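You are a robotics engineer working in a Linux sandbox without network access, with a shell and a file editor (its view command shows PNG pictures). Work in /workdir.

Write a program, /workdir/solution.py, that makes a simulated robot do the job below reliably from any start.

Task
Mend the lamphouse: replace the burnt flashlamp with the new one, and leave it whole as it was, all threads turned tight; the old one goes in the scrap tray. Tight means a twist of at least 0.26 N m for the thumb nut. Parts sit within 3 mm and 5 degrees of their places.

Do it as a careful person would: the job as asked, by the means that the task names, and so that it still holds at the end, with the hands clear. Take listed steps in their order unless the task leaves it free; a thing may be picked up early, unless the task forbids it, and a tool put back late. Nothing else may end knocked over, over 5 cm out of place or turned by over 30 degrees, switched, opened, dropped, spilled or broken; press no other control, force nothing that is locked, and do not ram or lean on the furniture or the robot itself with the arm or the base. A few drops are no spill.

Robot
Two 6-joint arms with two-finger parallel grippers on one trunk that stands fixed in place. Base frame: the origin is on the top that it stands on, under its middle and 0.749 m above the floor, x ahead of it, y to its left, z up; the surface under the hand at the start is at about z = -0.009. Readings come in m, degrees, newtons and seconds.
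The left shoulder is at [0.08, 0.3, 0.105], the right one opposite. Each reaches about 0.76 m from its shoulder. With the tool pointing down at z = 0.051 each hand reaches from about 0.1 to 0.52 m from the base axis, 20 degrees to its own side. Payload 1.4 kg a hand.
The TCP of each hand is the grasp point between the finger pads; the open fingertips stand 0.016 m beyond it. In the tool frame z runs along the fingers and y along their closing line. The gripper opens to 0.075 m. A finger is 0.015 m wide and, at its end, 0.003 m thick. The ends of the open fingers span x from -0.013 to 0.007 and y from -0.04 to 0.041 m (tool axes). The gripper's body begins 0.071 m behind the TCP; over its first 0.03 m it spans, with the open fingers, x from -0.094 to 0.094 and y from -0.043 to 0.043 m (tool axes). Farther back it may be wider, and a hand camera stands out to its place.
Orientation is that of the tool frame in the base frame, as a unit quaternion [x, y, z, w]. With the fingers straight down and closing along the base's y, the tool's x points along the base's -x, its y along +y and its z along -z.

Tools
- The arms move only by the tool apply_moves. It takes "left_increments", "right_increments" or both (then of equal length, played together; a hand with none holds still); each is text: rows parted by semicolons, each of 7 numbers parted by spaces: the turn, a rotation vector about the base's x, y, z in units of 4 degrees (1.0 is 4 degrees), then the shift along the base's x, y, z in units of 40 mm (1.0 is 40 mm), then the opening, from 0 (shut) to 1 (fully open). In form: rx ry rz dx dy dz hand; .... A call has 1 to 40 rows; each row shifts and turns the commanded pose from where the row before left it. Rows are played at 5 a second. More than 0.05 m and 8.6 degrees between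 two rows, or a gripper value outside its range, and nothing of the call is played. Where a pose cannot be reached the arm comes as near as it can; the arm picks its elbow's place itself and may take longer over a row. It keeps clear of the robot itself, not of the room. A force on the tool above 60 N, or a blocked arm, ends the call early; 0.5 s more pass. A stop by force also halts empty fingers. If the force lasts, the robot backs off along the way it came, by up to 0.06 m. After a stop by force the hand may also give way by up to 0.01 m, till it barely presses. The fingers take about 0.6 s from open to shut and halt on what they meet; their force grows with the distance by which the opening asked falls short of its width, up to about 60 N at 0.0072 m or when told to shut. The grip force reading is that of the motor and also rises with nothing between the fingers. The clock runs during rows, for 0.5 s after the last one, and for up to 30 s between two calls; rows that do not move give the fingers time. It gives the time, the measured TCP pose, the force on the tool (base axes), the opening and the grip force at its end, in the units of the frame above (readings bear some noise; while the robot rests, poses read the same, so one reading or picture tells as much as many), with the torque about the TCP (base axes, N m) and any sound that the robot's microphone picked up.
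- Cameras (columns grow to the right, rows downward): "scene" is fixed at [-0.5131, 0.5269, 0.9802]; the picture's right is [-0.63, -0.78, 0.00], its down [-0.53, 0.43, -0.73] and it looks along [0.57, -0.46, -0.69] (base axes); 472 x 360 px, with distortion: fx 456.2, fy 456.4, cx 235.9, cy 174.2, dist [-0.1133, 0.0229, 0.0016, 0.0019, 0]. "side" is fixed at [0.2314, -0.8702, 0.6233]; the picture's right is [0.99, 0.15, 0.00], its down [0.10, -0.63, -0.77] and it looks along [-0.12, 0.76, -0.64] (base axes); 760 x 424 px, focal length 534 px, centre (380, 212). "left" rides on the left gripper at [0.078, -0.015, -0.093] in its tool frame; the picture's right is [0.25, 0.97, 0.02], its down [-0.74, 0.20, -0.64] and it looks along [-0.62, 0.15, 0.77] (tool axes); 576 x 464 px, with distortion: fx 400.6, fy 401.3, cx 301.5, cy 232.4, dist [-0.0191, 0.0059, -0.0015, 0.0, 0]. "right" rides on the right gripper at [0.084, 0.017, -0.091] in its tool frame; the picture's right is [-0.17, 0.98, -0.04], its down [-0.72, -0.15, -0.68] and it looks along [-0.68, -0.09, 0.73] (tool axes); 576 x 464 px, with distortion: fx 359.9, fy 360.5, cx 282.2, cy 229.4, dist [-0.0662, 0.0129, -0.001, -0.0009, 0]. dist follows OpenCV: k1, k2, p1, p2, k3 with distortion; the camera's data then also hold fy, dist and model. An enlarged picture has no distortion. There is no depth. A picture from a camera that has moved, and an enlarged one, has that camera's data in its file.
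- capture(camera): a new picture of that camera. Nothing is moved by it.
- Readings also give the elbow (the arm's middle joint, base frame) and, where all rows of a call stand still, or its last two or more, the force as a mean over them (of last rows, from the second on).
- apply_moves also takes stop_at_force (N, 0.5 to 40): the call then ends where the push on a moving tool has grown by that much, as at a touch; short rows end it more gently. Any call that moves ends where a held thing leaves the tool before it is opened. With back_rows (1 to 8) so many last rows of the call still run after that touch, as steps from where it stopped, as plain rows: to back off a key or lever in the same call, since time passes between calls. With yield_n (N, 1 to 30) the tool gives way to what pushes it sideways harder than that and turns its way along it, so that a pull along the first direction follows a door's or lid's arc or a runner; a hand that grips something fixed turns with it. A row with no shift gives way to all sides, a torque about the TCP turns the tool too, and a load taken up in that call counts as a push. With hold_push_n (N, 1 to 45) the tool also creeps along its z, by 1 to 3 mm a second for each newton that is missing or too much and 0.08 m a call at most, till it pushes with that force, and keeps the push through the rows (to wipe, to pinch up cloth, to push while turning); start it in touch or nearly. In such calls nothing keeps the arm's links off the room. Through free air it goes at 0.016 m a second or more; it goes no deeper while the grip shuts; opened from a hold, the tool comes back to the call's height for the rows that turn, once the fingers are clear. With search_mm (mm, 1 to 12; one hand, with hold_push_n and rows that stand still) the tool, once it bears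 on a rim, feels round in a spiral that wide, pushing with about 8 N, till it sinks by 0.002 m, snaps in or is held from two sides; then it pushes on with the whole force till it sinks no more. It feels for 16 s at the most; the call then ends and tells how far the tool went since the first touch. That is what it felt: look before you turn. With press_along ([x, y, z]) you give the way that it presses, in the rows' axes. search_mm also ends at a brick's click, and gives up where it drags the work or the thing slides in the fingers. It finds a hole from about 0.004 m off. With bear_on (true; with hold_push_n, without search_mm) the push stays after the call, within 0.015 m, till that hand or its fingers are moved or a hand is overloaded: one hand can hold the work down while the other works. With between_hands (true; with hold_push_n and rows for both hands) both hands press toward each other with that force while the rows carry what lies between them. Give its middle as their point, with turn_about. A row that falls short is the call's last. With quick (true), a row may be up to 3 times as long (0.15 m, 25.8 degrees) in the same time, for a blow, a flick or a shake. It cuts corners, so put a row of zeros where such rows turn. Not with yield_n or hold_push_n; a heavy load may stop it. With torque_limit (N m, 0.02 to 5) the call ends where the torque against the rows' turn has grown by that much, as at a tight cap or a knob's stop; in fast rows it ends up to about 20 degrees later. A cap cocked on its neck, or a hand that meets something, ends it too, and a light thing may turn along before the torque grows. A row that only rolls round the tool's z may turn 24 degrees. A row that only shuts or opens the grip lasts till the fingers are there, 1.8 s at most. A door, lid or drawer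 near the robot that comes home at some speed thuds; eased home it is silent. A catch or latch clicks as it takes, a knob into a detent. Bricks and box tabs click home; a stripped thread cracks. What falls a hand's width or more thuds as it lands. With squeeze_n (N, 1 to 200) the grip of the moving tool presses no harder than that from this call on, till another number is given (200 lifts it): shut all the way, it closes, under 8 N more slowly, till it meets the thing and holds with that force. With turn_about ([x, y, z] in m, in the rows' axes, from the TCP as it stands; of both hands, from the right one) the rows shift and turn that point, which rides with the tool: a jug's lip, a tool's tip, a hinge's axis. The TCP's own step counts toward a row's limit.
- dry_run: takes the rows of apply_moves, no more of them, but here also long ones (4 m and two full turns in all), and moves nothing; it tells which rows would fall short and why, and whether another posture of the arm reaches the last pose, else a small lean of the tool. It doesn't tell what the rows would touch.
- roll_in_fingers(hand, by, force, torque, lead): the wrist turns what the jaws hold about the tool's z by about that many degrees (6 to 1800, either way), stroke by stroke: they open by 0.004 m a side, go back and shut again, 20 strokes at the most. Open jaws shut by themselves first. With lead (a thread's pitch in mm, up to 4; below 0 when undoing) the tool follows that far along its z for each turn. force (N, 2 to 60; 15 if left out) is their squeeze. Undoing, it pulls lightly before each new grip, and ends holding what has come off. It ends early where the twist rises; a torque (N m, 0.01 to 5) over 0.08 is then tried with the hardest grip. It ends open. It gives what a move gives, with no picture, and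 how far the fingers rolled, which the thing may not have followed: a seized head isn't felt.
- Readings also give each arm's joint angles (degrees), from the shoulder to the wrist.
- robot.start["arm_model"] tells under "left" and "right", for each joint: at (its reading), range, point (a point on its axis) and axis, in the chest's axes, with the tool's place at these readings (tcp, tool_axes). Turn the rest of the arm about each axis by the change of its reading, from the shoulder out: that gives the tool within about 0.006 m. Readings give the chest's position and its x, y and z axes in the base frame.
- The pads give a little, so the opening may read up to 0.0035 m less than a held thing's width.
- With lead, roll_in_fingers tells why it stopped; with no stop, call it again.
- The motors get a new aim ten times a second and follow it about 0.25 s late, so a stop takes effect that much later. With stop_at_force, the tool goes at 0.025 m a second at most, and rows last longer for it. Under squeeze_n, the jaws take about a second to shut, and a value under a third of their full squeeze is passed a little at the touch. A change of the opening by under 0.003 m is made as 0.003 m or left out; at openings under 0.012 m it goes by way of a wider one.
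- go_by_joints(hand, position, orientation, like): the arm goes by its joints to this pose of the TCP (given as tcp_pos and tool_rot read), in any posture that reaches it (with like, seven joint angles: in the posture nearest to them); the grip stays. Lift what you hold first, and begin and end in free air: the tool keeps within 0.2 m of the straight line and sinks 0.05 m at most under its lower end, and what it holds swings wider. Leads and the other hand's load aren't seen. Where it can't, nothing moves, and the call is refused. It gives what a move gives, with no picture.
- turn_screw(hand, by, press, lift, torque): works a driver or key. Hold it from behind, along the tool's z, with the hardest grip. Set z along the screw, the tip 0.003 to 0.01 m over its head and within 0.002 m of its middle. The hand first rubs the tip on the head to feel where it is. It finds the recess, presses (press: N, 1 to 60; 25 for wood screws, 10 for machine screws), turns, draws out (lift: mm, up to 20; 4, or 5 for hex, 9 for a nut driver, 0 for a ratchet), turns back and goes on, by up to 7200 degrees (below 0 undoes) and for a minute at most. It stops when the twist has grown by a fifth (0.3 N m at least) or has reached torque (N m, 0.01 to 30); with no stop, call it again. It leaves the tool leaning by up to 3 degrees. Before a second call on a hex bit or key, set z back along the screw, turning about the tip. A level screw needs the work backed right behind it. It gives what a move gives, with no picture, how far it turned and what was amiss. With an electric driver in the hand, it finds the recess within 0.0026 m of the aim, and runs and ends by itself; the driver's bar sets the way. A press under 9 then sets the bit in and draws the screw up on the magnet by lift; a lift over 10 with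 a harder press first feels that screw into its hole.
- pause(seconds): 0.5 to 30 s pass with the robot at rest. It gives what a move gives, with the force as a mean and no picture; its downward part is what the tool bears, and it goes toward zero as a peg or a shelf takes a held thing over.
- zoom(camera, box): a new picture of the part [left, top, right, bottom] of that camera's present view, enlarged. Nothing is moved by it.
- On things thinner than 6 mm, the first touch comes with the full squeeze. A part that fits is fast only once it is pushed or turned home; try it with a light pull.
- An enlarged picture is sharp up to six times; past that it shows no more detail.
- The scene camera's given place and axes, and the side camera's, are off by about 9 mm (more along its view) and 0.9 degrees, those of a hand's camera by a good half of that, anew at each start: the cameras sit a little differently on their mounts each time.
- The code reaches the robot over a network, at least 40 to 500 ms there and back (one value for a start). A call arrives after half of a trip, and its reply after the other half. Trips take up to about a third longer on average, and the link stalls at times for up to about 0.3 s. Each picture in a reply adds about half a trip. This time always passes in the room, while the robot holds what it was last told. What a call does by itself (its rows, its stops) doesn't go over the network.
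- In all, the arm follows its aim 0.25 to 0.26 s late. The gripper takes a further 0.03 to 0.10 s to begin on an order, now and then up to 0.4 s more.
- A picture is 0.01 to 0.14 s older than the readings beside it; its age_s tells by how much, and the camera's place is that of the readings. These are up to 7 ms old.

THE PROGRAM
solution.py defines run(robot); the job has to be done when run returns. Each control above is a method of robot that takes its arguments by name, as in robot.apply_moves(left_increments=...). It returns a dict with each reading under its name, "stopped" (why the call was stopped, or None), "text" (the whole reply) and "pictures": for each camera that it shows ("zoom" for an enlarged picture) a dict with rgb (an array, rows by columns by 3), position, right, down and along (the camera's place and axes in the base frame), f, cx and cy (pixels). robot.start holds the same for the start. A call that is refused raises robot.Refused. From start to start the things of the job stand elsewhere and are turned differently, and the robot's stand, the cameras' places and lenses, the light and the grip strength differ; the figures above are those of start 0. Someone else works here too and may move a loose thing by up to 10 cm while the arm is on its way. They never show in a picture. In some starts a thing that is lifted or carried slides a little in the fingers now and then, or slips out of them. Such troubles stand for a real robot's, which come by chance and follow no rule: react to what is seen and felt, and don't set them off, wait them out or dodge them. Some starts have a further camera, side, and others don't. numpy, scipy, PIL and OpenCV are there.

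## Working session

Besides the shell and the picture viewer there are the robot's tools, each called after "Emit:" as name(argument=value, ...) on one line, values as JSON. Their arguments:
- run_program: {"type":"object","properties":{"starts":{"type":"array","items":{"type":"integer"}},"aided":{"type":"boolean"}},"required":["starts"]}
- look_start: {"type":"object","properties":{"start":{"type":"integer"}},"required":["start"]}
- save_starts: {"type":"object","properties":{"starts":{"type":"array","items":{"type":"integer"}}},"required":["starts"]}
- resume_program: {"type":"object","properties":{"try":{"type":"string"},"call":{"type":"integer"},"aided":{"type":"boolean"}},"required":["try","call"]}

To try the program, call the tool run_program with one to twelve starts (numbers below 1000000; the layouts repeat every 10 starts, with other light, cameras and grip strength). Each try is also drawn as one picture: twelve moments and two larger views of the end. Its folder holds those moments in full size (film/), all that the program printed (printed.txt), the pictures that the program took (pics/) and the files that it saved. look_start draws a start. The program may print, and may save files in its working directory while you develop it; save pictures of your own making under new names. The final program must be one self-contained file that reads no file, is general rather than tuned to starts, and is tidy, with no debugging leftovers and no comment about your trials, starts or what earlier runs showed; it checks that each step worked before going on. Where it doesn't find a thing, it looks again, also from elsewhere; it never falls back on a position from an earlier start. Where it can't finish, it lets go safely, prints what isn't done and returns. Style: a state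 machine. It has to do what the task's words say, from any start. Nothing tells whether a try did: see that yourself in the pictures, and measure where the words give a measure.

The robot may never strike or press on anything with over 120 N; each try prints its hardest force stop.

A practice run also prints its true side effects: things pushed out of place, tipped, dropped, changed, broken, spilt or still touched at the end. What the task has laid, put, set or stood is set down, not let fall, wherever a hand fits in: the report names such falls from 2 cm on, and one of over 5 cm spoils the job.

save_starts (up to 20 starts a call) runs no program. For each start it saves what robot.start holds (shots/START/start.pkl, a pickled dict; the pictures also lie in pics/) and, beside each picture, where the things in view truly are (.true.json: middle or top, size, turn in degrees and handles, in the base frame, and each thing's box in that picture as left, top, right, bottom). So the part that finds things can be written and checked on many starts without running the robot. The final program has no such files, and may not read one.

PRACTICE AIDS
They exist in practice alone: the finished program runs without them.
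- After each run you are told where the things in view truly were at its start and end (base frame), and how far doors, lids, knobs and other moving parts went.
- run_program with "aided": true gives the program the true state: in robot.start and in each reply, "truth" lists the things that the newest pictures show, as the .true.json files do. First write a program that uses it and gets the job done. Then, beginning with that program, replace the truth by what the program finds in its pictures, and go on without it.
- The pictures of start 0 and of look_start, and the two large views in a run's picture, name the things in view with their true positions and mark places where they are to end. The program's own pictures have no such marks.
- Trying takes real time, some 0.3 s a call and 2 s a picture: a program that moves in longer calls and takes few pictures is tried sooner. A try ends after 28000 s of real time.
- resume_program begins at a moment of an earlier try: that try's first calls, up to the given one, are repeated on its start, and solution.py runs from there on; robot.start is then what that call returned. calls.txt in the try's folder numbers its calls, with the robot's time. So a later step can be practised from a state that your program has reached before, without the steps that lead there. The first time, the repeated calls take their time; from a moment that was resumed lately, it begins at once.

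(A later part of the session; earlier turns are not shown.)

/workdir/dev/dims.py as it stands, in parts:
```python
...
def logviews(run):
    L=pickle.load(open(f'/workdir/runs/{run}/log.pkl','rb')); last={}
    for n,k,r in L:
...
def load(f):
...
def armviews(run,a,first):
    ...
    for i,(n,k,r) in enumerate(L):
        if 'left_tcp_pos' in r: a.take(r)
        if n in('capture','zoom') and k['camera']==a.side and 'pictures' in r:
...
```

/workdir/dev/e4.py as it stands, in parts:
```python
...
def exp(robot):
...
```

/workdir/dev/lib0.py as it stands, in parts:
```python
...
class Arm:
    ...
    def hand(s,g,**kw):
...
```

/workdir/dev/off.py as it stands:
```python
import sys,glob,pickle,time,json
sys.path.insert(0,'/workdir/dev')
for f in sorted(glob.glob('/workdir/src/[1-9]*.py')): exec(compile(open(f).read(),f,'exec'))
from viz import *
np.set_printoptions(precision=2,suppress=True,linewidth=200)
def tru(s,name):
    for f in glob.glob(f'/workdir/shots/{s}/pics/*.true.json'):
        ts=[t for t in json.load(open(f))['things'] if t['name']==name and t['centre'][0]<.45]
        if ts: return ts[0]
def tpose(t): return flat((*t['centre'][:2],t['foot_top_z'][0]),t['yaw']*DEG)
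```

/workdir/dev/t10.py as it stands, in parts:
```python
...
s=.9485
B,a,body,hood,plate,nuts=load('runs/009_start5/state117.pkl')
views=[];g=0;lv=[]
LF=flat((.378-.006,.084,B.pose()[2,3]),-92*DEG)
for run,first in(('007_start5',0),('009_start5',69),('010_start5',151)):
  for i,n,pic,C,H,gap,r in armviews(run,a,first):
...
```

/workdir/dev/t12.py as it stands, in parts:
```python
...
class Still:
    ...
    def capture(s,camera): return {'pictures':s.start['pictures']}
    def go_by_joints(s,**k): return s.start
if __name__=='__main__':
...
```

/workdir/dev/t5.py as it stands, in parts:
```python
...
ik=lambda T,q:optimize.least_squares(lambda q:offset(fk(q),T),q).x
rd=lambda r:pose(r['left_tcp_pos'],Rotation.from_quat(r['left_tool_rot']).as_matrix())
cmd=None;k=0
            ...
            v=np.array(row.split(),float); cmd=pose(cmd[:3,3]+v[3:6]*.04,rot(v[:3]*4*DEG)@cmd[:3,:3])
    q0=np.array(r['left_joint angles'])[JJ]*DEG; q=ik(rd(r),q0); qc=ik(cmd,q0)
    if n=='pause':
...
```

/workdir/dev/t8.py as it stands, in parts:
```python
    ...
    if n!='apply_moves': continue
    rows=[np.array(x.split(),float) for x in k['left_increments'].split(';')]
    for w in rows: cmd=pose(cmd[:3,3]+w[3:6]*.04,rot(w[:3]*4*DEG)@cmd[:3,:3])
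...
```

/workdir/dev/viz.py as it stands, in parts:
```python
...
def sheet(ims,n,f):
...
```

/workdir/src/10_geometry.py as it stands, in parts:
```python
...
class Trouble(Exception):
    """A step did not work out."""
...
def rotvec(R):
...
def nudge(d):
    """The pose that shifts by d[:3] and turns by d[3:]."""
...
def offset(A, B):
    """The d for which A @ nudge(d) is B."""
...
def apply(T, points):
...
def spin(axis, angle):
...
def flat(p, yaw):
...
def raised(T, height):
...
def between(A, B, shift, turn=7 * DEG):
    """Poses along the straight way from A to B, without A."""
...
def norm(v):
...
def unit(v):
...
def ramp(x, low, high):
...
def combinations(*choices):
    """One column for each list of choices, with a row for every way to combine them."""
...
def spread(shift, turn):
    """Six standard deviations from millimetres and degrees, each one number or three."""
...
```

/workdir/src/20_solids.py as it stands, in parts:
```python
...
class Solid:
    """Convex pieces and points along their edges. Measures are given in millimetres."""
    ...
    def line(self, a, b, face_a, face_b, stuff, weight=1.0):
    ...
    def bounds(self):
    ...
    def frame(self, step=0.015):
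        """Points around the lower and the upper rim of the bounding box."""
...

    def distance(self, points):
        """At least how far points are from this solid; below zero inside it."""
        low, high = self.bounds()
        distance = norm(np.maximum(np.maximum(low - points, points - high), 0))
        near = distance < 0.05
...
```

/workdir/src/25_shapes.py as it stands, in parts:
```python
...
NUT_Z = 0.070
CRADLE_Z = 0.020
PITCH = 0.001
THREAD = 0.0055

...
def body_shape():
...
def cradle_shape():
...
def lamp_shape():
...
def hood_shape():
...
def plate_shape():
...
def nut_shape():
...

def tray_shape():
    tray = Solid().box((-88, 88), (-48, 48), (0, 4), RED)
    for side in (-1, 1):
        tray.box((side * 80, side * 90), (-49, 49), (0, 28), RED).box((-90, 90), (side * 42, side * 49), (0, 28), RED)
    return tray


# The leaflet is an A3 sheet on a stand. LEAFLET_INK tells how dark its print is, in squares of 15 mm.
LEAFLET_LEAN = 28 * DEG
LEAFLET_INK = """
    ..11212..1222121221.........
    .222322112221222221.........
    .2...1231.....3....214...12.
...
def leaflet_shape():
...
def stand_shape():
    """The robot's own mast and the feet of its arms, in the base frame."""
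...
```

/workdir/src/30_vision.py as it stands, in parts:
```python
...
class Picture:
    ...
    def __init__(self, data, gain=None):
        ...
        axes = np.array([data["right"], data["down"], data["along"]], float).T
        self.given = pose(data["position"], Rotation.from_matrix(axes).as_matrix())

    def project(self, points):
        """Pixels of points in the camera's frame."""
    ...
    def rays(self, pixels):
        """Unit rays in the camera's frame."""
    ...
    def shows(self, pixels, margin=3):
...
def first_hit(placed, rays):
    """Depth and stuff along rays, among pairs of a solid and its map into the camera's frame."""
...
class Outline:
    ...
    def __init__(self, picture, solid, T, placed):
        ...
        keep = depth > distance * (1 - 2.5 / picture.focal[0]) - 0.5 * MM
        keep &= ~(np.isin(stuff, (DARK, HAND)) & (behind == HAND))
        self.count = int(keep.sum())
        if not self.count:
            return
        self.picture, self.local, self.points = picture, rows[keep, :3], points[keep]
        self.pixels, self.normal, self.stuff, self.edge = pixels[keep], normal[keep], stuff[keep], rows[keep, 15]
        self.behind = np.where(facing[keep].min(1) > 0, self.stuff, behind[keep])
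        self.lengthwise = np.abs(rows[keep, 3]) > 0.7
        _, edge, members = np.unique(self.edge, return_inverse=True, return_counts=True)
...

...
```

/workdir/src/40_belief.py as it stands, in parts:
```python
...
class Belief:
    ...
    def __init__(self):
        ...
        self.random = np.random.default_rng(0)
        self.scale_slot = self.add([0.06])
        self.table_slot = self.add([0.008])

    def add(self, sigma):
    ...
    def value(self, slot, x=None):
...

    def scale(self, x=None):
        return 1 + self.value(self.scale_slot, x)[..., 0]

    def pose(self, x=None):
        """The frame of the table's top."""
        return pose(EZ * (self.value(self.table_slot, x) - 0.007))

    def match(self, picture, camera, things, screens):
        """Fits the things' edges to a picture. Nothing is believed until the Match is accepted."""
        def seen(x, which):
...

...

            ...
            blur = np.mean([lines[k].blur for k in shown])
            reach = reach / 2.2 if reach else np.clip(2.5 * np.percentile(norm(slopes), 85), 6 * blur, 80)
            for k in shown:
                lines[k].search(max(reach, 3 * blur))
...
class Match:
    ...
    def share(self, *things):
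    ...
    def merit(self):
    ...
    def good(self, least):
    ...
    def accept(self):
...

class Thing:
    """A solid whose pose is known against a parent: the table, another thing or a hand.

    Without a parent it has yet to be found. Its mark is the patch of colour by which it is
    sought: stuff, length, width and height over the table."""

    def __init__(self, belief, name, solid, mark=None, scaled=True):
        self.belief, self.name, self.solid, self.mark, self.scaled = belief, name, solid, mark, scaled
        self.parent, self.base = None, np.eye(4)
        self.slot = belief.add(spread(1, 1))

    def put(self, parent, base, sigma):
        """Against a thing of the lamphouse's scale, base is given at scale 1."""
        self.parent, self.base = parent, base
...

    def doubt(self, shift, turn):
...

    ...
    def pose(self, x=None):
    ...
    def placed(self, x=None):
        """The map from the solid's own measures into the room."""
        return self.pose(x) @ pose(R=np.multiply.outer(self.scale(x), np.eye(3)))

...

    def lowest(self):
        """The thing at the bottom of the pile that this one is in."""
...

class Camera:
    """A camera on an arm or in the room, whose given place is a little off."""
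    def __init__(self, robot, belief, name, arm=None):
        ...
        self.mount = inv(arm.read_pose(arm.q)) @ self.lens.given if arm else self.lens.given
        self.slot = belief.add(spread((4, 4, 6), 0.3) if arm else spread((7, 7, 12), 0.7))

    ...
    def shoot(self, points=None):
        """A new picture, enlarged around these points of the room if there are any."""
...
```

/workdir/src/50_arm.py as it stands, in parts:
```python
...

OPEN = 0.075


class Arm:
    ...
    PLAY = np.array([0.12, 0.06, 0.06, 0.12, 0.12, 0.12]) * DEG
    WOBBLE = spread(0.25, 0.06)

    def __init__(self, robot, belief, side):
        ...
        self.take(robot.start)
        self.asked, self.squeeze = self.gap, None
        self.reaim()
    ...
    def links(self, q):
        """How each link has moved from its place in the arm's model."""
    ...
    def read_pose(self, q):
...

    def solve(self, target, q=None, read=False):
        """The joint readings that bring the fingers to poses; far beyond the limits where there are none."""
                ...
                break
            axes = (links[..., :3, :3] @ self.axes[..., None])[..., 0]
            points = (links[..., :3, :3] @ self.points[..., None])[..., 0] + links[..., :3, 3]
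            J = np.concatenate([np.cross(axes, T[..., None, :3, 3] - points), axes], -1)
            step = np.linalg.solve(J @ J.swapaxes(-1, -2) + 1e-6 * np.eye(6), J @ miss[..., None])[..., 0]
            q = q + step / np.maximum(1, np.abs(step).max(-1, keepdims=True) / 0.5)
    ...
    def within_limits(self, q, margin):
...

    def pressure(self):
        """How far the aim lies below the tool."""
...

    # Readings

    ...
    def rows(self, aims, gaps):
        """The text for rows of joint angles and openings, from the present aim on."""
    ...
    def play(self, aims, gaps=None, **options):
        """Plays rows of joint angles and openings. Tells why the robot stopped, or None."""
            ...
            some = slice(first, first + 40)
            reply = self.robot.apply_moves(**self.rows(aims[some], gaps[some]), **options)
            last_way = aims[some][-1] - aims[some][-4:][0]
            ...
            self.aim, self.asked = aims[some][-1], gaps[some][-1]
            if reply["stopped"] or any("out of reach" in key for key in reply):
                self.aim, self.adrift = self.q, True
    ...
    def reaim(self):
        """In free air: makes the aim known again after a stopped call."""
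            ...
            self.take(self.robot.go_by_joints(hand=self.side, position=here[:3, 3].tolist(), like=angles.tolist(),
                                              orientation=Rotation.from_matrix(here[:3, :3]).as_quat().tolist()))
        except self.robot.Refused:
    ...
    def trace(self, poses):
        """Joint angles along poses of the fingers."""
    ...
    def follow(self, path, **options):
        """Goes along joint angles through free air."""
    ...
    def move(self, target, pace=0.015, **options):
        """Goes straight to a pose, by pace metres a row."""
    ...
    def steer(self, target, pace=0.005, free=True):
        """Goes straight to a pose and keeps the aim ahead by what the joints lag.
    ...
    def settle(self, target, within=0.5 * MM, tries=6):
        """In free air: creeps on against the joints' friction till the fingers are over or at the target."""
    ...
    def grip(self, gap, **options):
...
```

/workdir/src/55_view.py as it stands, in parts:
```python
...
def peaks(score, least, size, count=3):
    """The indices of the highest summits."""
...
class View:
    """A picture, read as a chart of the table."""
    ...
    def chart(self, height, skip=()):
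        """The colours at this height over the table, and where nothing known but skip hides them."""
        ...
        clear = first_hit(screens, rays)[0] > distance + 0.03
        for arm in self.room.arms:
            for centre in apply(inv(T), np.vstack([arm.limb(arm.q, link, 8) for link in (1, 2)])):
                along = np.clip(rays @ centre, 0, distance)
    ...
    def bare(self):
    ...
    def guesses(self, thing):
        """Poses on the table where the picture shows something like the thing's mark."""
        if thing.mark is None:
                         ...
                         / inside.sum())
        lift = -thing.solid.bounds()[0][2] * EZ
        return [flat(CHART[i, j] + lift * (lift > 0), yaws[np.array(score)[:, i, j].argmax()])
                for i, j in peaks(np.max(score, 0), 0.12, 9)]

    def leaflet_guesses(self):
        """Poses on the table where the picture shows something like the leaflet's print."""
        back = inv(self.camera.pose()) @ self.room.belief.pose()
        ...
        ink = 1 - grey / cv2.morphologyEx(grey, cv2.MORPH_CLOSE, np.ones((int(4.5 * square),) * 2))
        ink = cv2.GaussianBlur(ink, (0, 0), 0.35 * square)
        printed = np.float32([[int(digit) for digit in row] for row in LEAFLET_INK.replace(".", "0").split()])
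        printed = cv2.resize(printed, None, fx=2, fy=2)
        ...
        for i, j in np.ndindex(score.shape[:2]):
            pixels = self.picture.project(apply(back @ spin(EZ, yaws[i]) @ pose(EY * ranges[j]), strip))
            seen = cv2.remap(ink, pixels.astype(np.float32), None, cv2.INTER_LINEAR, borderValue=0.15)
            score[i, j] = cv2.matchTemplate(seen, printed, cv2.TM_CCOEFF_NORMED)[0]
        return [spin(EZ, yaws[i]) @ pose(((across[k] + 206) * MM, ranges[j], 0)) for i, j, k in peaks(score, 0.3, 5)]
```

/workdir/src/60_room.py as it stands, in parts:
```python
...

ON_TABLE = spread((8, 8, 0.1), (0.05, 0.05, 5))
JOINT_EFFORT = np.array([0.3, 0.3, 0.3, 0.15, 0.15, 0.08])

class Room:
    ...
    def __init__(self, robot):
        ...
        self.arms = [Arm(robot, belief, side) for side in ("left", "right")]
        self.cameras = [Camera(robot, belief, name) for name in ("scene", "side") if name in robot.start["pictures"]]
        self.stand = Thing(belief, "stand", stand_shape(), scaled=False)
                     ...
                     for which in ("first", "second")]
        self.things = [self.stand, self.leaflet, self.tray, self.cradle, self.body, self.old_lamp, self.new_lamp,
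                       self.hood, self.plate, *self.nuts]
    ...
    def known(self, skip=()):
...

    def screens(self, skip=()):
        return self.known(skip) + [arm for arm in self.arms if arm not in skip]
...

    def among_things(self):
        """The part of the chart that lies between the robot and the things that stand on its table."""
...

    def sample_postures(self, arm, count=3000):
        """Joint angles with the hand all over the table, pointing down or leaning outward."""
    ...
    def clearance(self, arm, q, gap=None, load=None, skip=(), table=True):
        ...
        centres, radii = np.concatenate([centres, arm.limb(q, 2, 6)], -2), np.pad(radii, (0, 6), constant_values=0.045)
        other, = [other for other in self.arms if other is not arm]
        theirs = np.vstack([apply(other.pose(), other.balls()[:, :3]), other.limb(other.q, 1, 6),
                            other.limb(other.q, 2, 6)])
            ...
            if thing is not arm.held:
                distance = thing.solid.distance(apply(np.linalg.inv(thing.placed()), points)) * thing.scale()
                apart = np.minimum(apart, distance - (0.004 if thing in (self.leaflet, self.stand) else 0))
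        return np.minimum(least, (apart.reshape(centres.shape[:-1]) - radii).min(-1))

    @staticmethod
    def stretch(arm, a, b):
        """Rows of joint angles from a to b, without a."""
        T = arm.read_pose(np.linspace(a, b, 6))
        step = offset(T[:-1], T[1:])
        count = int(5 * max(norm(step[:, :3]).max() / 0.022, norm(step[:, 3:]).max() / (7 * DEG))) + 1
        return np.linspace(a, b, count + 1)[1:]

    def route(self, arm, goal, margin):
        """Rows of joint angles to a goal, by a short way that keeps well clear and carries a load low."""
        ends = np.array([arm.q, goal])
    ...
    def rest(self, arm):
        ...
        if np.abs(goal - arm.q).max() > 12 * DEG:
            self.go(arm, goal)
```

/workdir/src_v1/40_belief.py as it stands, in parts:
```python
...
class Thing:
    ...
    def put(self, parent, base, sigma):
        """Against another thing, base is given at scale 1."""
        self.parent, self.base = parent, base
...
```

View /workdir/view/m.png

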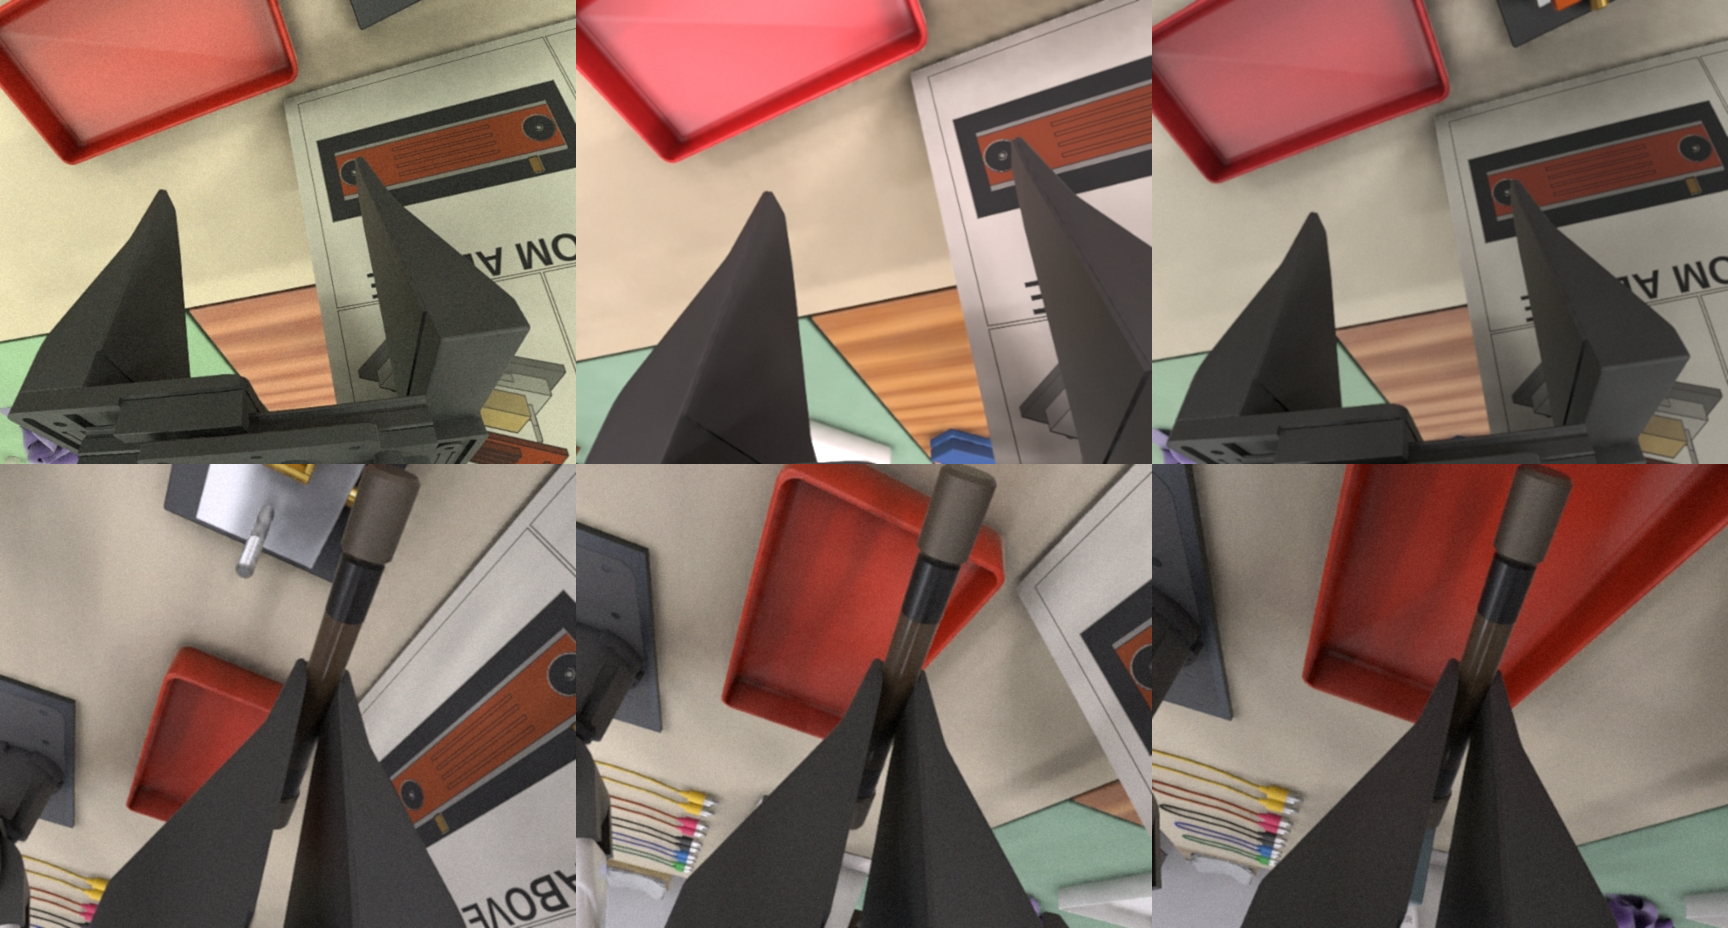

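```bash
cd /workdir && cat > dev/t13.py <<'EOF'
from t12 import *
R=Room(Still(5)); a=R.arms[0]
D=[]
for run in ('007_start5','009_start5','010_start5','011_start5'):
    L=pickle.load(open(f'runs/{run}/log.pkl','rb')); C=None; seg=0
    for n,k,r in L:
        if 'left_tcp_pos' not in r: continue
        T=pose(r['left_tcp_pos'],Rotation.from_quat(r['left_tool_rot']).as_matrix()); q=a.solve(T,np.array(r['left_joint angles'])[a.joints]*DEG,read=True)
        if n=='go_by_joints': C=pose(k['position'],Rotation.from_quat(k['orientation']).as_matrix()); seg+=1
        elif n=='start': C=T.copy()
        elif n=='apply_moves':
            for row in k['left_increments'].split(';'):
                v=np.array(row.split(),float); C=pose(C[:3,3]+v[3:6]*.04,rot(v[:3]*4*DEG)@C[:3,:3])
            if r['stopped'] or any('out of reach' in x for x in r): C=T.copy(); seg+=1; continue
        qc=a.solve(C,q,read=True)
        J=np.array([np.r_[(a.read_pose(q+1e-6*e)-T)[:3,3]-(a.read_pose(q)-T)[:3,3],rotvec(a.read_pose(q+1e-6*e)@inv(a.read_pose(q)))]/1e-6 for e in np.eye(6)])
        W=np.r_[r.get('left_mean force',r['left_force']),r['left_ft_torque']]
        D.append((int(run[:3])*10+seg,*(qc-q),*(J@W),*q))
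D=np.array(D)
import matplotlib; matplotlib.use('Agg'); import matplotlib.pyplot as plt
f,ax=plt.subplots(2,3,figsize=(15,9))
for j in range(6):
    x=D[:,1+j].copy(); y=D[:,7+j].copy()
    ax.flat[j].scatter(x/DEG,y,c=np.unique(D[:,0],return_inverse=True)[1],s=8,cmap='tab10'); ax.flat[j].grid()
    for s in np.unique(D[:,0]): m=D[:,0]==s; x[m]-=x[m].mean(); y[m]-=y[m].mean()
    K=-(x@y)/(x@x); print(j,'K',K,'res',np.std(y+K*x))
plt.tight_layout(); plt.savefig('view/m.png',dpi=80)
EOF
python3 dev/t13.py; grep -A5 axis runs/011_start5/dbg.txt | cut -c1-330 | head -16
```

```text
[112] axis 0
[[ 0.5  1.   1.5  2.   2.5  3.   3.5  4.   4.5  5.   5.   4.5  4.   3.5  3.   2.5  2.   1.5  1.   0.5  0.  -0.5 -1.  -1.5 -2.  -2.5 -3.  -3.5 -4.  -4.5 -5.  -5.  -4.5 -4.  -3.5 -3.  -2.5 -2.  -1.5 -1.  -0.5  0. ]
 [ 0.2  0.2  0.3  0.3  0.3  0.3  0.6  1.3  1.8  1.8  1.8  1.8  1.8  1.6  1.5  1.5  1.5  1.2  1.3  1.1  0.8  0.8 -0.  -0.  -0.  -0.4 -1.4 -1.4 -3.1 -3.1 -3.6 -3.6 -3.5 -3.5 -3.5 -3.3 -3.3 -3.3 -3.2 -3.2 -3.2 -2.2]
 [ 0.1  0.4  0.7  0.7  0.7  0.5  1.1  0.5  0.3  0.3  0.3  0.3  0.3  0.2  0.4  0.   0.  -0.2 -0.2 -0.3 -0.6 -0.6 -0.5 -0.8 -0.8 -0.7 -0.1 -0.2  0.6  0.6  0.2  0.2  0.3  0.3  0.3  0.7  0.7  0.7  0.8  0.8  0.8  0.9]
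 [-0.1 -0.1 -0.1 -0.1 -0.1 -0.6 -1.  -1.2 -1.4 -1.4 -1.4 -1.4 -1.4 -1.3 -1.2 -1.2 -1.2 -0.9 -0.9 -0.4 -0.3 -0.3  0.1 -0.  -0.   0.2  0.6  0.6 -0.1 -0.1  0.2  0.2  0.1  0.1  0.1 -0.  -0.  -0.  -0.3 -0.3 -0.3 -0.8]]
[154] axis 1
[[ 0.5  1.   1.5  2.   2.5  3.   3.5  4.   4.5  5.   5.   4.5  4.   3.5  3.   2.5  2.   1.5  1.   0.5  0.  -0.5 -1.  -1.5 -2.  -2.5 -3.  -3.5 -4.  -4.5 -5.  -5.  -4.5 -4.  -3.5 -3.  -2.5 -2.  -1.5 -1.  -0.5  0. ]
 [-2.2 -2.  -1.3 -1.3 -1.3 -1.6 -1.3 -1.3 -0.9 -0.9 -0.9 -0.9 -0.9 -0.5 -0.5 -0.5 -0.7 -0.6 -0.7 -0.7 -0.8 -1.1 -1.1 -1.3 -1.5 -1.1 -1.3 -1.4 -1.6 -1.9 -0.9 -0.9 -0.9 -0.9 -0.8 -0.8 -0.8 -0.7 -0.7 -0.7 -0.5 -0.2]
 [ 0.9  1.2  0.9  1.1  1.1  1.7  3.3  3.2  4.   4.   4.   4.   4.   3.8  3.7  3.5  3.3  2.8  2.7  2.7  1.9  0.8  0.8  0.4 -0.2 -1.1 -1.8 -1.9 -2.  -3.7 -4.1 -4.2 -4.2 -3.8 -3.6 -3.6 -3.6 -2.9 -2.9 -2.9 -2.  -1.5]
 [-0.8 -0.8 -0.8 -0.8 -0.8 -0.6 -0.6 -0.6 -0.5 -0.5 -0.5 -0.5 -0.5 -0.6 -0.6 -0.6 -0.5 -0.6 -0.7 -0.7 -0.6 -1.2 -1.2 -1.  -1.  -1.8 -1.8 -1.7 -1.6 -1.8 -0.8 -0.8 -0.8 -0.9 -0.9 -0.9 -0.9 -0.9 -0.9 -0.9 -0.8 -0.9]]
[196] axis 2
[[ 0.5  1.   1.5  2.   2.5  3.   3.5  4.   4.5  5.   5.   4.5  4.   3.5  3.   2.5  2.   1.5  1.   0.5  0.  -0.5 -1.  -1.5 -2.  -2.5 -3.  -3.5 -4.  -4.5 -5.  -5.  -4.5 -4.  -3.5 -3.  -2.5 -2.  -1.5 -1.  -0.5  0. ]
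 [-0.1 -0.1 -0.7 -0.6 -1.7 -1.5 -1.8 -2.1 -1.3 -1.4 -1.4 -1.3 -1.2 -1.2 -0.6 -0.2 -0.2 -0.3 -0.  -0.  -0.  -0.   0.8  0.4  0.2  0.2  0.5  0.5  0.4  0.4  0.9  0.9  0.9  0.7  0.7  0.4 -0.4 -0.2 -0.2 -0.6 -0.5 -0.4]
 [-1.6 -1.3 -0.7 -0.7 -0.4 -0.6 -0.6 -0.5 -0.5 -0.6 -0.6 -0.7 -0.8 -0.8 -0.7  0.  -0.1 -0.1 -0.5 -0.5 -0.5 -0.5 -0.5 -0.5 -0.4 -0.4  0.   0.  -0.1 -0.1  0.1  0.1  0.1 -0.1 -0.1  0.1 -0.6 -0.3 -0.3 -0.1  0.   0.4]
 [-0.7 -0.7 -0.7 -0.7 -0.3 -0.4 -0.  -0.   1.6  1.8  1.8  1.7  1.7  1.7  1.3  1.3  1.3  1.4  1.   1.   1.   1.   0.5 -0.1 -1.5 -2.5 -2.5 -2.5 -3.5 -3.5 -4.4 -4.4 -4.4 -4.3 -4.3 -4.2 -4.1 -4.1 -4.1 -3.  -3.  -2.2]]
[198]   fit left 0.78 z=2.8 d=1.3mm/0.2 | body=0.62/35 hood=0.00/0 plate=0.84/47 nut1=0.89/24Traceback (most recent call last):
  File "/workdir/dev/t13.py", line 20, in <module>
    import matplotlib; matplotlib.use('Agg'); import matplotlib.pyplot as plt
    ^^^^^^^^^^^^^^^^^
ModuleNotFoundError: No module named 'matplotlib'
```

View /workdir/view/m.png

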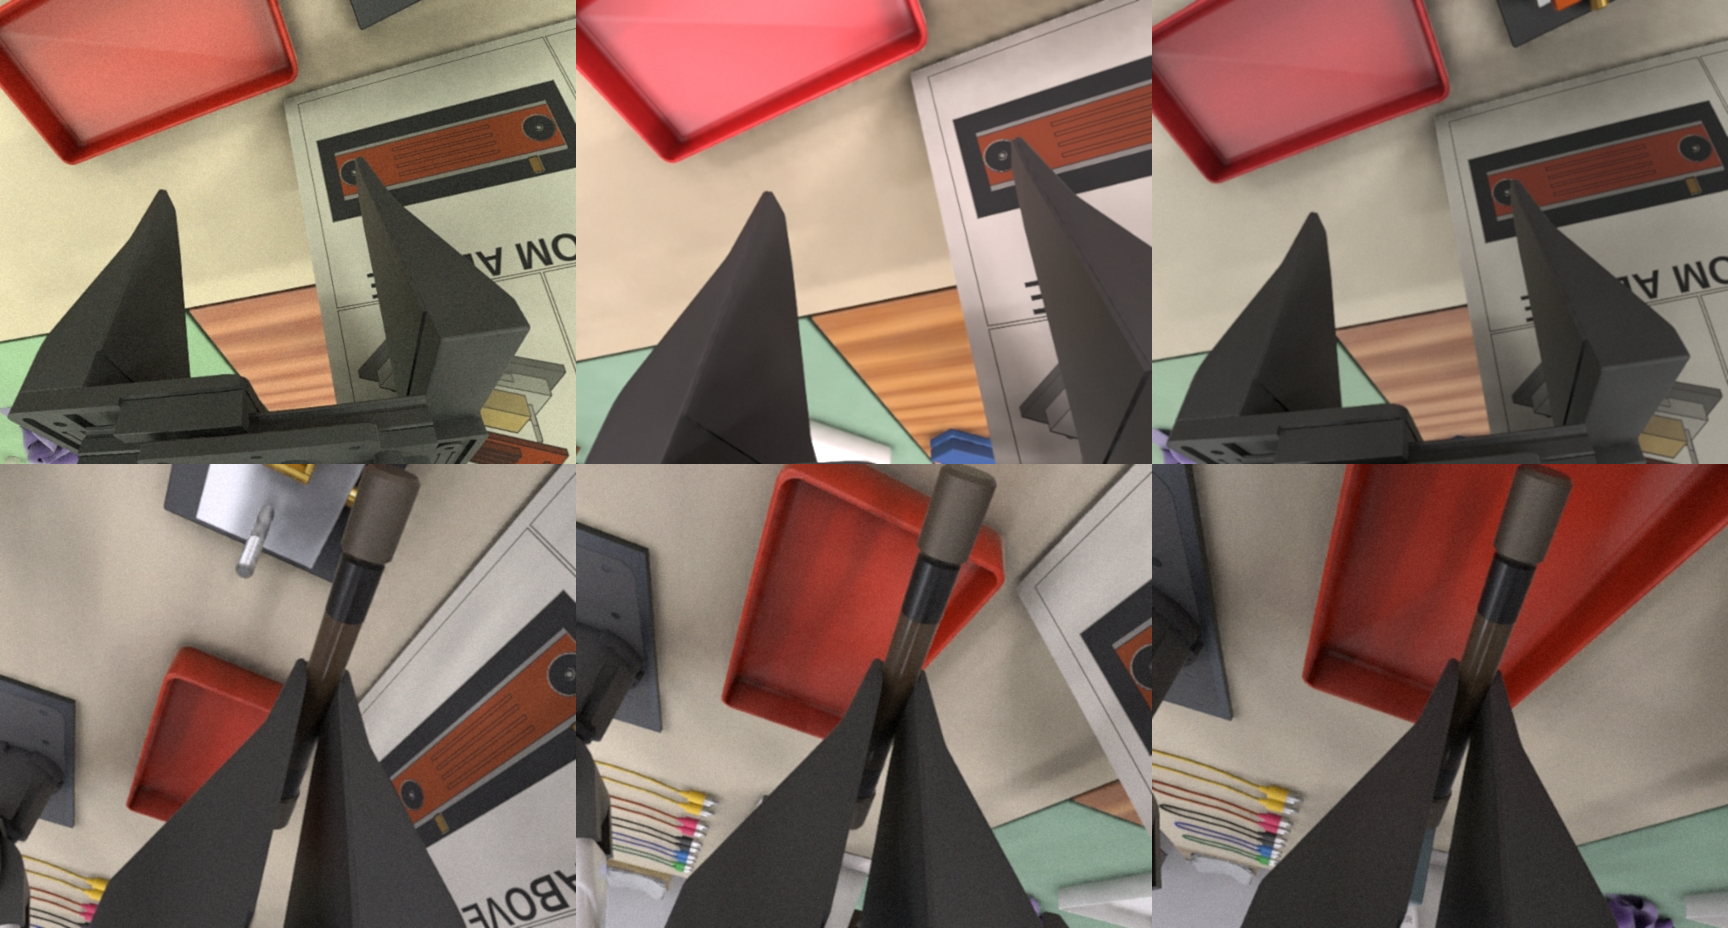

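```bash
cd /workdir && cat >> dev/viz.py <<'EOF'
def plot(x,y,c=None,label='',W=480,H=330,line=False):
    im=np.full((H,W,3),255,np.uint8); x=np.asarray(x,float); y=np.asarray(y,float)
    lo=np.array([x.min(),y.min()]); sp=np.array([np.ptp(x),np.ptp(y)])+1e-9
    P=lambda a,b:(int(40+(a-lo[0])/sp[0]*(W-50)),int(H-20-(b-lo[1])/sp[1]*(H-40)))
    for k in (0,1):
        st=10**np.floor(np.log10(sp[k]/3)); st*=1 if sp[k]/st<9 else 2 if sp[k]/st<18 else 5
        for v in np.arange(np.ceil(lo[k]/st)*st,lo[k]+sp[k],st):
            p=P(v,v)[k]; cv2.line(im,*(((p,0),(p,H)) if k==0 else ((0,p),(W,p))),(215,215,215)); cv2.putText(im,'%g'%round(v,6),(p,H-5) if k==0 else (0,p),0,.38,(0,0,0))
    cols=[(200,0,0),(0,140,0),(0,0,220),(200,130,0),(150,0,180),(0,160,170),(90,90,90)]
    for i in range(len(x)):
        col=cols[0 if c is None else int(c[i])%7]; cv2.circle(im,P(x[i],y[i]),2,col,-1)
        if line and i and (c is None or c[i]==c[i-1]): cv2.line(im,P(x[i-1],y[i-1]),P(x[i],y[i]),col)
    cv2.putText(im,label,(50,13),0,.45,(0,0,0)); return im
EOF
python3 - <<'EOF'
s=open('dev/t13.py').read()
s=s[:s.index('import matplotlib')]+'''ims=[]
for j in range(6):
    x=D[:,1+j].copy(); y=D[:,7+j].copy()
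    ims.append(plot(x/DEG,y,np.unique(D[:,0],return_inverse=True)[1],'joint %d'%j))
    for s in np.unique(D[:,0]): m=D[:,0]==s; x[m]-=x[m].mean(); y[m]-=y[m].mean()
    K=-(x@y)/(x@x); print(j,'K',K,'res',np.std(y+K*x))
sheet(ims,3,'view/m.png')
'''
open('dev/t13.py','w').write(s)
EOF
python3 dev/t13.py
```

```text
0 K 8.757868038635218 res 0.16230146620697952
1 K 28.0264930969113 res 0.37271251852275117
2 K 39.165395207140435 res 0.3779908031788688
3 K 2.5274807833584823 res 0.17536761743350573
4 K 6.146079016941469 res 0.09031287999713665
5 K 5.699849391794345 res 0.05486753448236868
```

View /workdir/view/m.png

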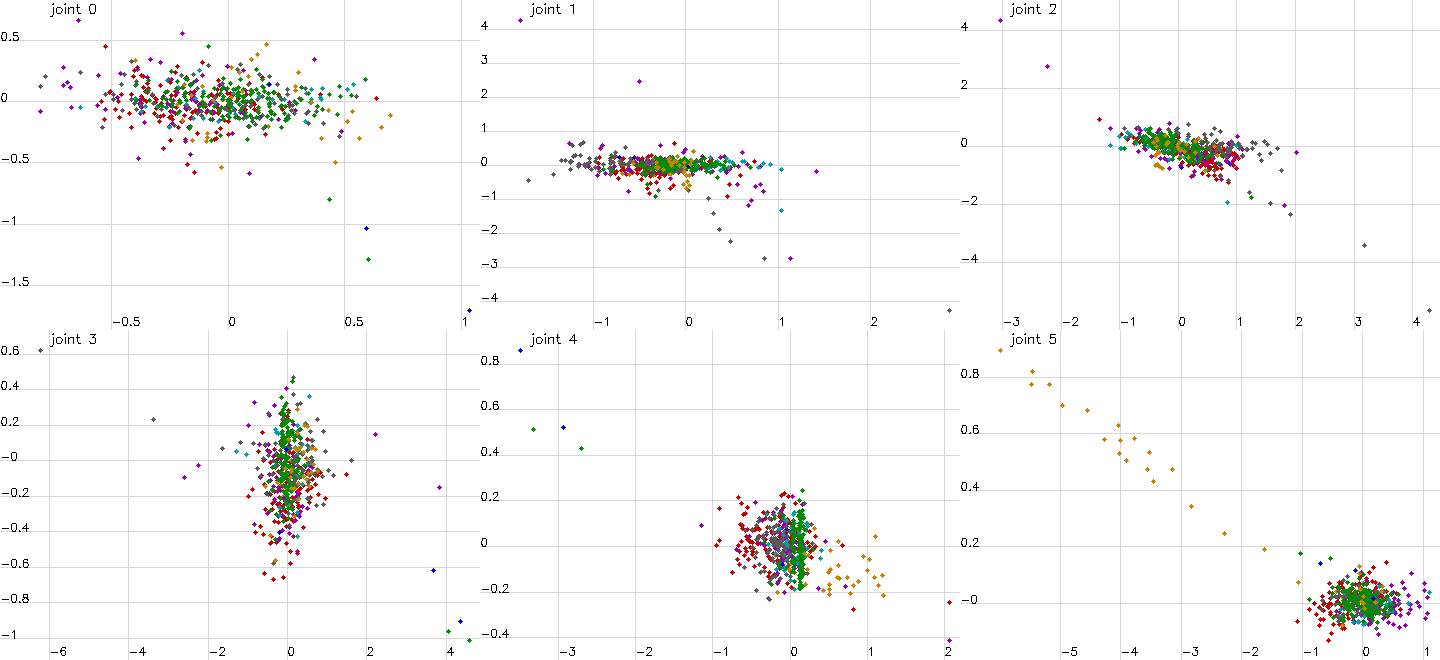

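```bash
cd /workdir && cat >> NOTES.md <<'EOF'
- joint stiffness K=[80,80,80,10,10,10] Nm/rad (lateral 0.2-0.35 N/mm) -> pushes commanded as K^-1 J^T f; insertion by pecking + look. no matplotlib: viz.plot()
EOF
python3 - <<'EOF'
def sub(f,*pairs):
    s=open(f).read()
    for a,b in zip(pairs[::2],pairs[1::2]):
        assert s.count(a)==1,(f,a,s.count(a)); s=s.replace(a,b)
    open(f,'w').write(s)
open('dev/ed.py','w').write('''def sub(f,*pairs):
    import glob
    f=glob.glob('/workdir/src/'+f+'*')[0] if '/' not in f else f
    s=open(f).read()
    for a,b in zip(pairs[::2],pairs[1::2]):
        if isinstance(a,tuple):
            assert s.count(a[0])==1,(f,a[0],s.count(a[0])); i=s.index(a[0]); j=s.index(a[1],i+1) if a[1] else len(s); s=s[:i]+b+s[j:]
        else:
            assert s.count(a)==1,(f,a,s.count(a)); s=s.replace(a,b)
    open(f,'w').write(s)
''')
exec(open('dev/ed.py').read())
sub('25',('def tray_shape','# The leaflet is'),'''def tray_shape():
    tray = Solid().box((-87, 87), (-47.5, 47.5), (0, 3), RED, 0)
    for side in (-1, 1):
        tray.box((side * 83, side * 87), (-47.5, 47.5), (0, 27), RED, 0)
        tray.box((-87, 87), (side * 43.5, side * 47.5), (0, 27), RED, 0)
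        for z, face, weight in ((27, EZ, 0.6), (1, -EZ, 0.2)):
            tray.line((-78, side * 47.5, z), (78, side * 47.5, z), face, side * EY, RED, weight)
            tray.line((side * 87, -39, z), (side * 87, 39, z), face, side * EX, RED, weight)
    return tray


''','CRADLE_Z = 0.020\n','CRADLE_Z = 0.020\nTRAY_Z = 0.011\n')
sub('30','''        keep &= ~(np.isin(stuff, (DARK, HAND)) & (behind == HAND))
''','''        keep &= ~(np.isin(stuff, (DARK, HAND)) & (behind == HAND))
        behind = np.where(facing.min(1) > 0, stuff, behind)
        keep &= (stuff != RED) | (behind != RED)
''','self.behind = np.where(facing[keep].min(1) > 0, self.stuff, behind[keep])\n        self.lengthwise = np.abs(rows[keep, 3]) > 0.7','self.behind, self.lengthwise = behind[keep], np.abs(rows[keep, 3]) > 0.7')
sub('40',"        self.scale_slot = self.add([0.06])\n","",('    def scale(self, x=None):\n        return 1 + self.value','    def pose'),'',
'''    def match(self, picture, camera, things, screens):
        """Fits the things' edges to a picture. Nothing is believed until the Match is accepted."""''',
'''    def match(self, picture, camera, things, screens, within):
        """Fits the things' edges to those within that distance. Nothing is believed until the Match is accepted."""''',
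"            reach = reach / 2.2 if reach else np.clip(2.5 * np.percentile(norm(slopes), 85), 6 * blur, 80)\n",
"""            widest = np.clip(within * picture.focal[0] / np.median(norm(lines[shown[0]].points)), 8, 80)
            reach = reach / 2.2 if reach else np.clip(2.5 * np.percentile(norm(slopes), 85), 6 * blur, widest)
""",
('class Thing:','    def put'),'''class Thing:
    """A solid whose pose is known against a parent: the table, another thing or a hand.

    Without a parent it has yet to be found. size is the slot of its scale. Its mark is the patch
    of colour by which it is sought: stuff, length, width and height over the table in mm."""

    def __init__(self, belief, name, solid, size, mark=None):
        self.belief, self.name, self.solid, self.size, self.mark = belief, name, solid, size, mark
        self.parent, self.base = None, np.eye(4)
        self.slot = belief.add(spread(1, 1))

''',"Against a thing of the lamphouse's scale, base is given at scale 1.","Against another thing, base is given at scale 1.",
('    def scale(self, x=None):','    def pose(self, x=None):\n        origin'),'''    def scales(self, x=None):
        return np.ones(3) + self.belief.value(self.size, x)

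    def scale(self):
        return self.scales().mean()

    def spot(self, base, x=None):
        """The pose in the room of a place on this thing."""
        return self.pose(x) @ pose(self.scales(x) * base[..., :3, 3], base[..., :3, :3])

''',"np.multiply.outer(self.scale(x), np.eye(3))","self.scales(x)[..., None] * np.eye(3)",
'class Camera:','''class Part(Thing):
    """A thing that the hands take, by its width and with the fingertips at the height tips.

    It belongs at seat on the lamphouse, and is guided for the last way down, which is entry."""

    def __init__(self, *described, seat, entry, width, tips, squeeze, round_about=False):
        super().__init__(*described)
        self.seat, self.entry, self.width, self.tips, self.squeeze = pose(seat), entry, width, tips, squeeze
        self.turns = spin(EZ, np.linspace(0, TURN, 18 if round_about else 2, endpoint=False))
        self.taken_from = None


class Camera:''',"spread((7, 7, 12), 0.7)","spread((7, 7, 12), 0.9)")
sub('50','''            axes = (links[..., :3, :3] @ self.axes[..., None])[..., 0]
            points = (links[..., :3, :3] @ self.points[..., None])[..., 0] + links[..., :3, 3]
            J = np.concatenate([np.cross(axes, T[..., None, :3, 3] - points), axes], -1)
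''','''            J = self.levers(links)
''','    def solve(','''    def levers(self, links):
        """For each joint, how the tool shifts and turns with it."""
        axes = (links[..., :3, :3] @ self.axes[..., None])[..., 0]
        points = (links[..., :3, :3] @ self.points[..., None])[..., 0] + links[..., :3, 3]
        return np.concatenate([np.cross(axes, (links[..., -1:, :, :] @ self.tool)[..., :3, 3] - points), axes], -1)

    def solve(''',('    def pressure','    # Readings'),'''    def lead_for(self, force, torque=(0, 0, 0)):
        """How far the aim has to lead for the tool to press in this way."""
        return self.levers(self.links(self.q)) @ np.concatenate([force, torque]) / self.STIFFNESS

    def push(self):
        """The force with which the joints press the tool down, friction included."""
        return -np.linalg.solve(self.levers(self.links(self.q)), self.STIFFNESS * (self.aim - self.q - self.sag))[2]

''','    WOBBLE =','    STIFFNESS = np.array([80, 80, 80, 10, 10, 10])\n    WOBBLE =','self.asked, self.squeeze = self.gap, None','self.asked = self.gap')
sub('55','''        for arm in self.room.arms:
            for centre''','''        for arm in [arm for arm in self.room.arms if arm is not self.camera.arm]:
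            for centre''',
'''        lift = -thing.solid.bounds()[0][2] * EZ
        return [flat(CHART[i, j] + lift * (lift > 0), yaws[np.array(score)[:, i, j].argmax()])
                for i, j in peaks(np.max(score, 0), 0.12, 9)]
''','''        best, lift = np.max(score, 0), max(-thing.solid.bounds()[0][2], 0) * EZ
        return [(best[i, j], flat(CHART[i, j] + lift, yaws[np.array(score)[:, i, j].argmax()]))
                for i, j in peaks(best, 0.12, 9)]
''','"""Poses on the table where the picture shows something like the thing\'s mark."""','"""Scores and poses on the table where the picture shows something like the thing\'s mark."""',
'"""Poses on the table where the picture shows something like the leaflet\'s print."""','"""Scores and poses on the table where the picture shows something like the leaflet\'s print."""',
'''        ink = cv2.GaussianBlur(ink, (0, 0), 0.35 * square)
''','''        if self.camera.arm:
            ink[self.room.blind_spots(self.camera.arm)] = 0.1
        ink = cv2.GaussianBlur(ink, (0, 0), 0.35 * square)
''','borderValue=0.15','borderValue=0.1',
'''            pixels = self.picture.project(apply(back @ spin(EZ, yaws[i]) @ pose(EY * ranges[j]), strip))
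            seen = cv2.remap(ink, pixels.astype(np.float32), None, cv2.INTER_LINEAR, borderValue=0.1)
            score[i, j] = cv2.matchTemplate(seen, printed, cv2.TM_CCOEFF_NORMED)[0]
        return [spin(EZ, yaws[i]) @ pose(((across[k] + 206) * MM, ranges[j], 0)) for i, j, k in peaks(score, 0.3, 5)]
''','''            T = back @ spin(EZ, yaws[i]) @ pose(EY * ranges[j])
            if inv(T)[1, 3] < 0:
                pixels = self.picture.project(apply(T, strip)).astype(np.float32)
                seen = cv2.remap(ink, pixels, None, cv2.INTER_LINEAR, borderValue=0.1)
                score[i, j] = cv2.matchTemplate(seen, printed, cv2.TM_CCOEFF_NORMED)[0]
        return [(score[i, j, k], spin(EZ, yaws[i]) @ pose(((across[k] + 206) * MM, ranges[j], 0)))
                for i, j, k in peaks(score, 0.35, 5)]
''')
sub('60',('        self.cameras = ','        self.things = '),'''        self.camera = Camera(robot, belief, "scene")
        size = belief.add([0.06])
        self.stand = Thing(belief, "stand", stand_shape(), belief.add([0]))
        self.leaflet = Thing(belief, "leaflet", leaflet_shape(), belief.add([0.01, 0.03, 0.02]))
        self.tray = Thing(belief, "scrap tray", tray_shape(), belief.add([0.03] * 3), (RED, 180, 102, 18))
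        self.cradle = Thing(belief, "lamp cradle", cradle_shape(), size, (BLUE, 140, 50, 7))
        self.body = Thing(belief, "lamphouse", body_shape(), size, (ORANGE, 200, 46, 70))
        self.old_lamp, self.new_lamp = [
            Part(belief, which + " flashlamp", lamp_shape(), size, (PLAIN, 120, 12, 6),
                 seat=LAMP_Z * EZ, entry=0.007, width=0.010, tips=-0.009, squeeze=12) for which in ("burnt", "new")]
        self.hood = Part(belief, "reflector hood", hood_shape(), size, (GOLD, 146, 40, 18),
                         seat=HOOD_Z * EZ, entry=0.018, width=0.0337, tips=0.005, squeeze=35)
        self.plate = Part(belief, "clamp plate", plate_shape(), size, (ORANGE, 200, 46, 8),
                          seat=PLATE_Z * EZ, entry=STUD_TOP - PLATE_Z, width=0.0438, tips=0.0008, squeeze=45)
        self.nuts = [
            Part(belief, which + " thumb nut", nut_shape(), size, (DARK, 26, 26, 12), seat=(x, 0, NUT_Z + THREAD),
                 entry=STUD_TOP - NUT_Z - THREAD, width=0.0274, tips=0.003, squeeze=200, round_about=True)
            for which, x in (("first", -STUD_X), ("second", STUD_X))]
''','    def sample_postures','''    @staticmethod
    def blind_spots(arm):
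        """The pixels of a hand's camera that the fingers and their load cover."""
        lens, back = arm.camera.lens, inv(arm.camera.pose())
        pixels = np.stack(np.meshgrid(*[np.arange(3.5, size, 8) for size in lens.size]), -1)
        depth, _ = first_hit([(own.solid, back @ own.placed()) for own in (arm, arm.held) if own], lens.rays(pixels))
        covered = ndimage.binary_dilation(np.isfinite(depth).reshape(pixels.shape[:2]))
        return cv2.resize(covered.astype(np.uint8), lens.size.tolist()) > 0

    def sample_postures''')
EOF
cat > src/70_eyes.py <<'EOF'
# ----------------------------------------------------------------------------- finding and watching things

OVERVIEW = np.array([42, -15, 76, 85, 90, 0]) * DEG
ANYWHERE = spread((60, 60, 0.2), (0.1, 0.1, 10))


class Eyes:
    """Finds things, and keeps what is believed of them true to the pictures."""

    def __init__(self, room):
        self.room, self.belief = room, room.belief
        self.bare = np.zeros(CHART.shape[:2], bool)
        self.vantages = {arm: [] for arm in room.arms}
        self.acquainted = []

    def match(self, picture, camera, things, within=0.05):
        return self.belief.match(picture, camera, things, self.room.screens(things), within)

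    def fit(self, picture, camera, thing, least=0.55):
        """Fits a thing's pile, allowing for more and more movement. Gives the accepted match, or None."""
        lowest, before, best = thing.lowest(), (self.belief.x, self.belief.P), None
        for slip in (0.1, 3, 10):
            if lowest.parent is self.belief:
                lowest.doubt((slip, slip, 0), (0, 0, 0.6 * slip))
            else:
                lowest.doubt((2 * slip, 0.1, slip), (0.3, 2 * slip, 0.2))
            match = self.match(picture, camera, self.room.pile(thing))
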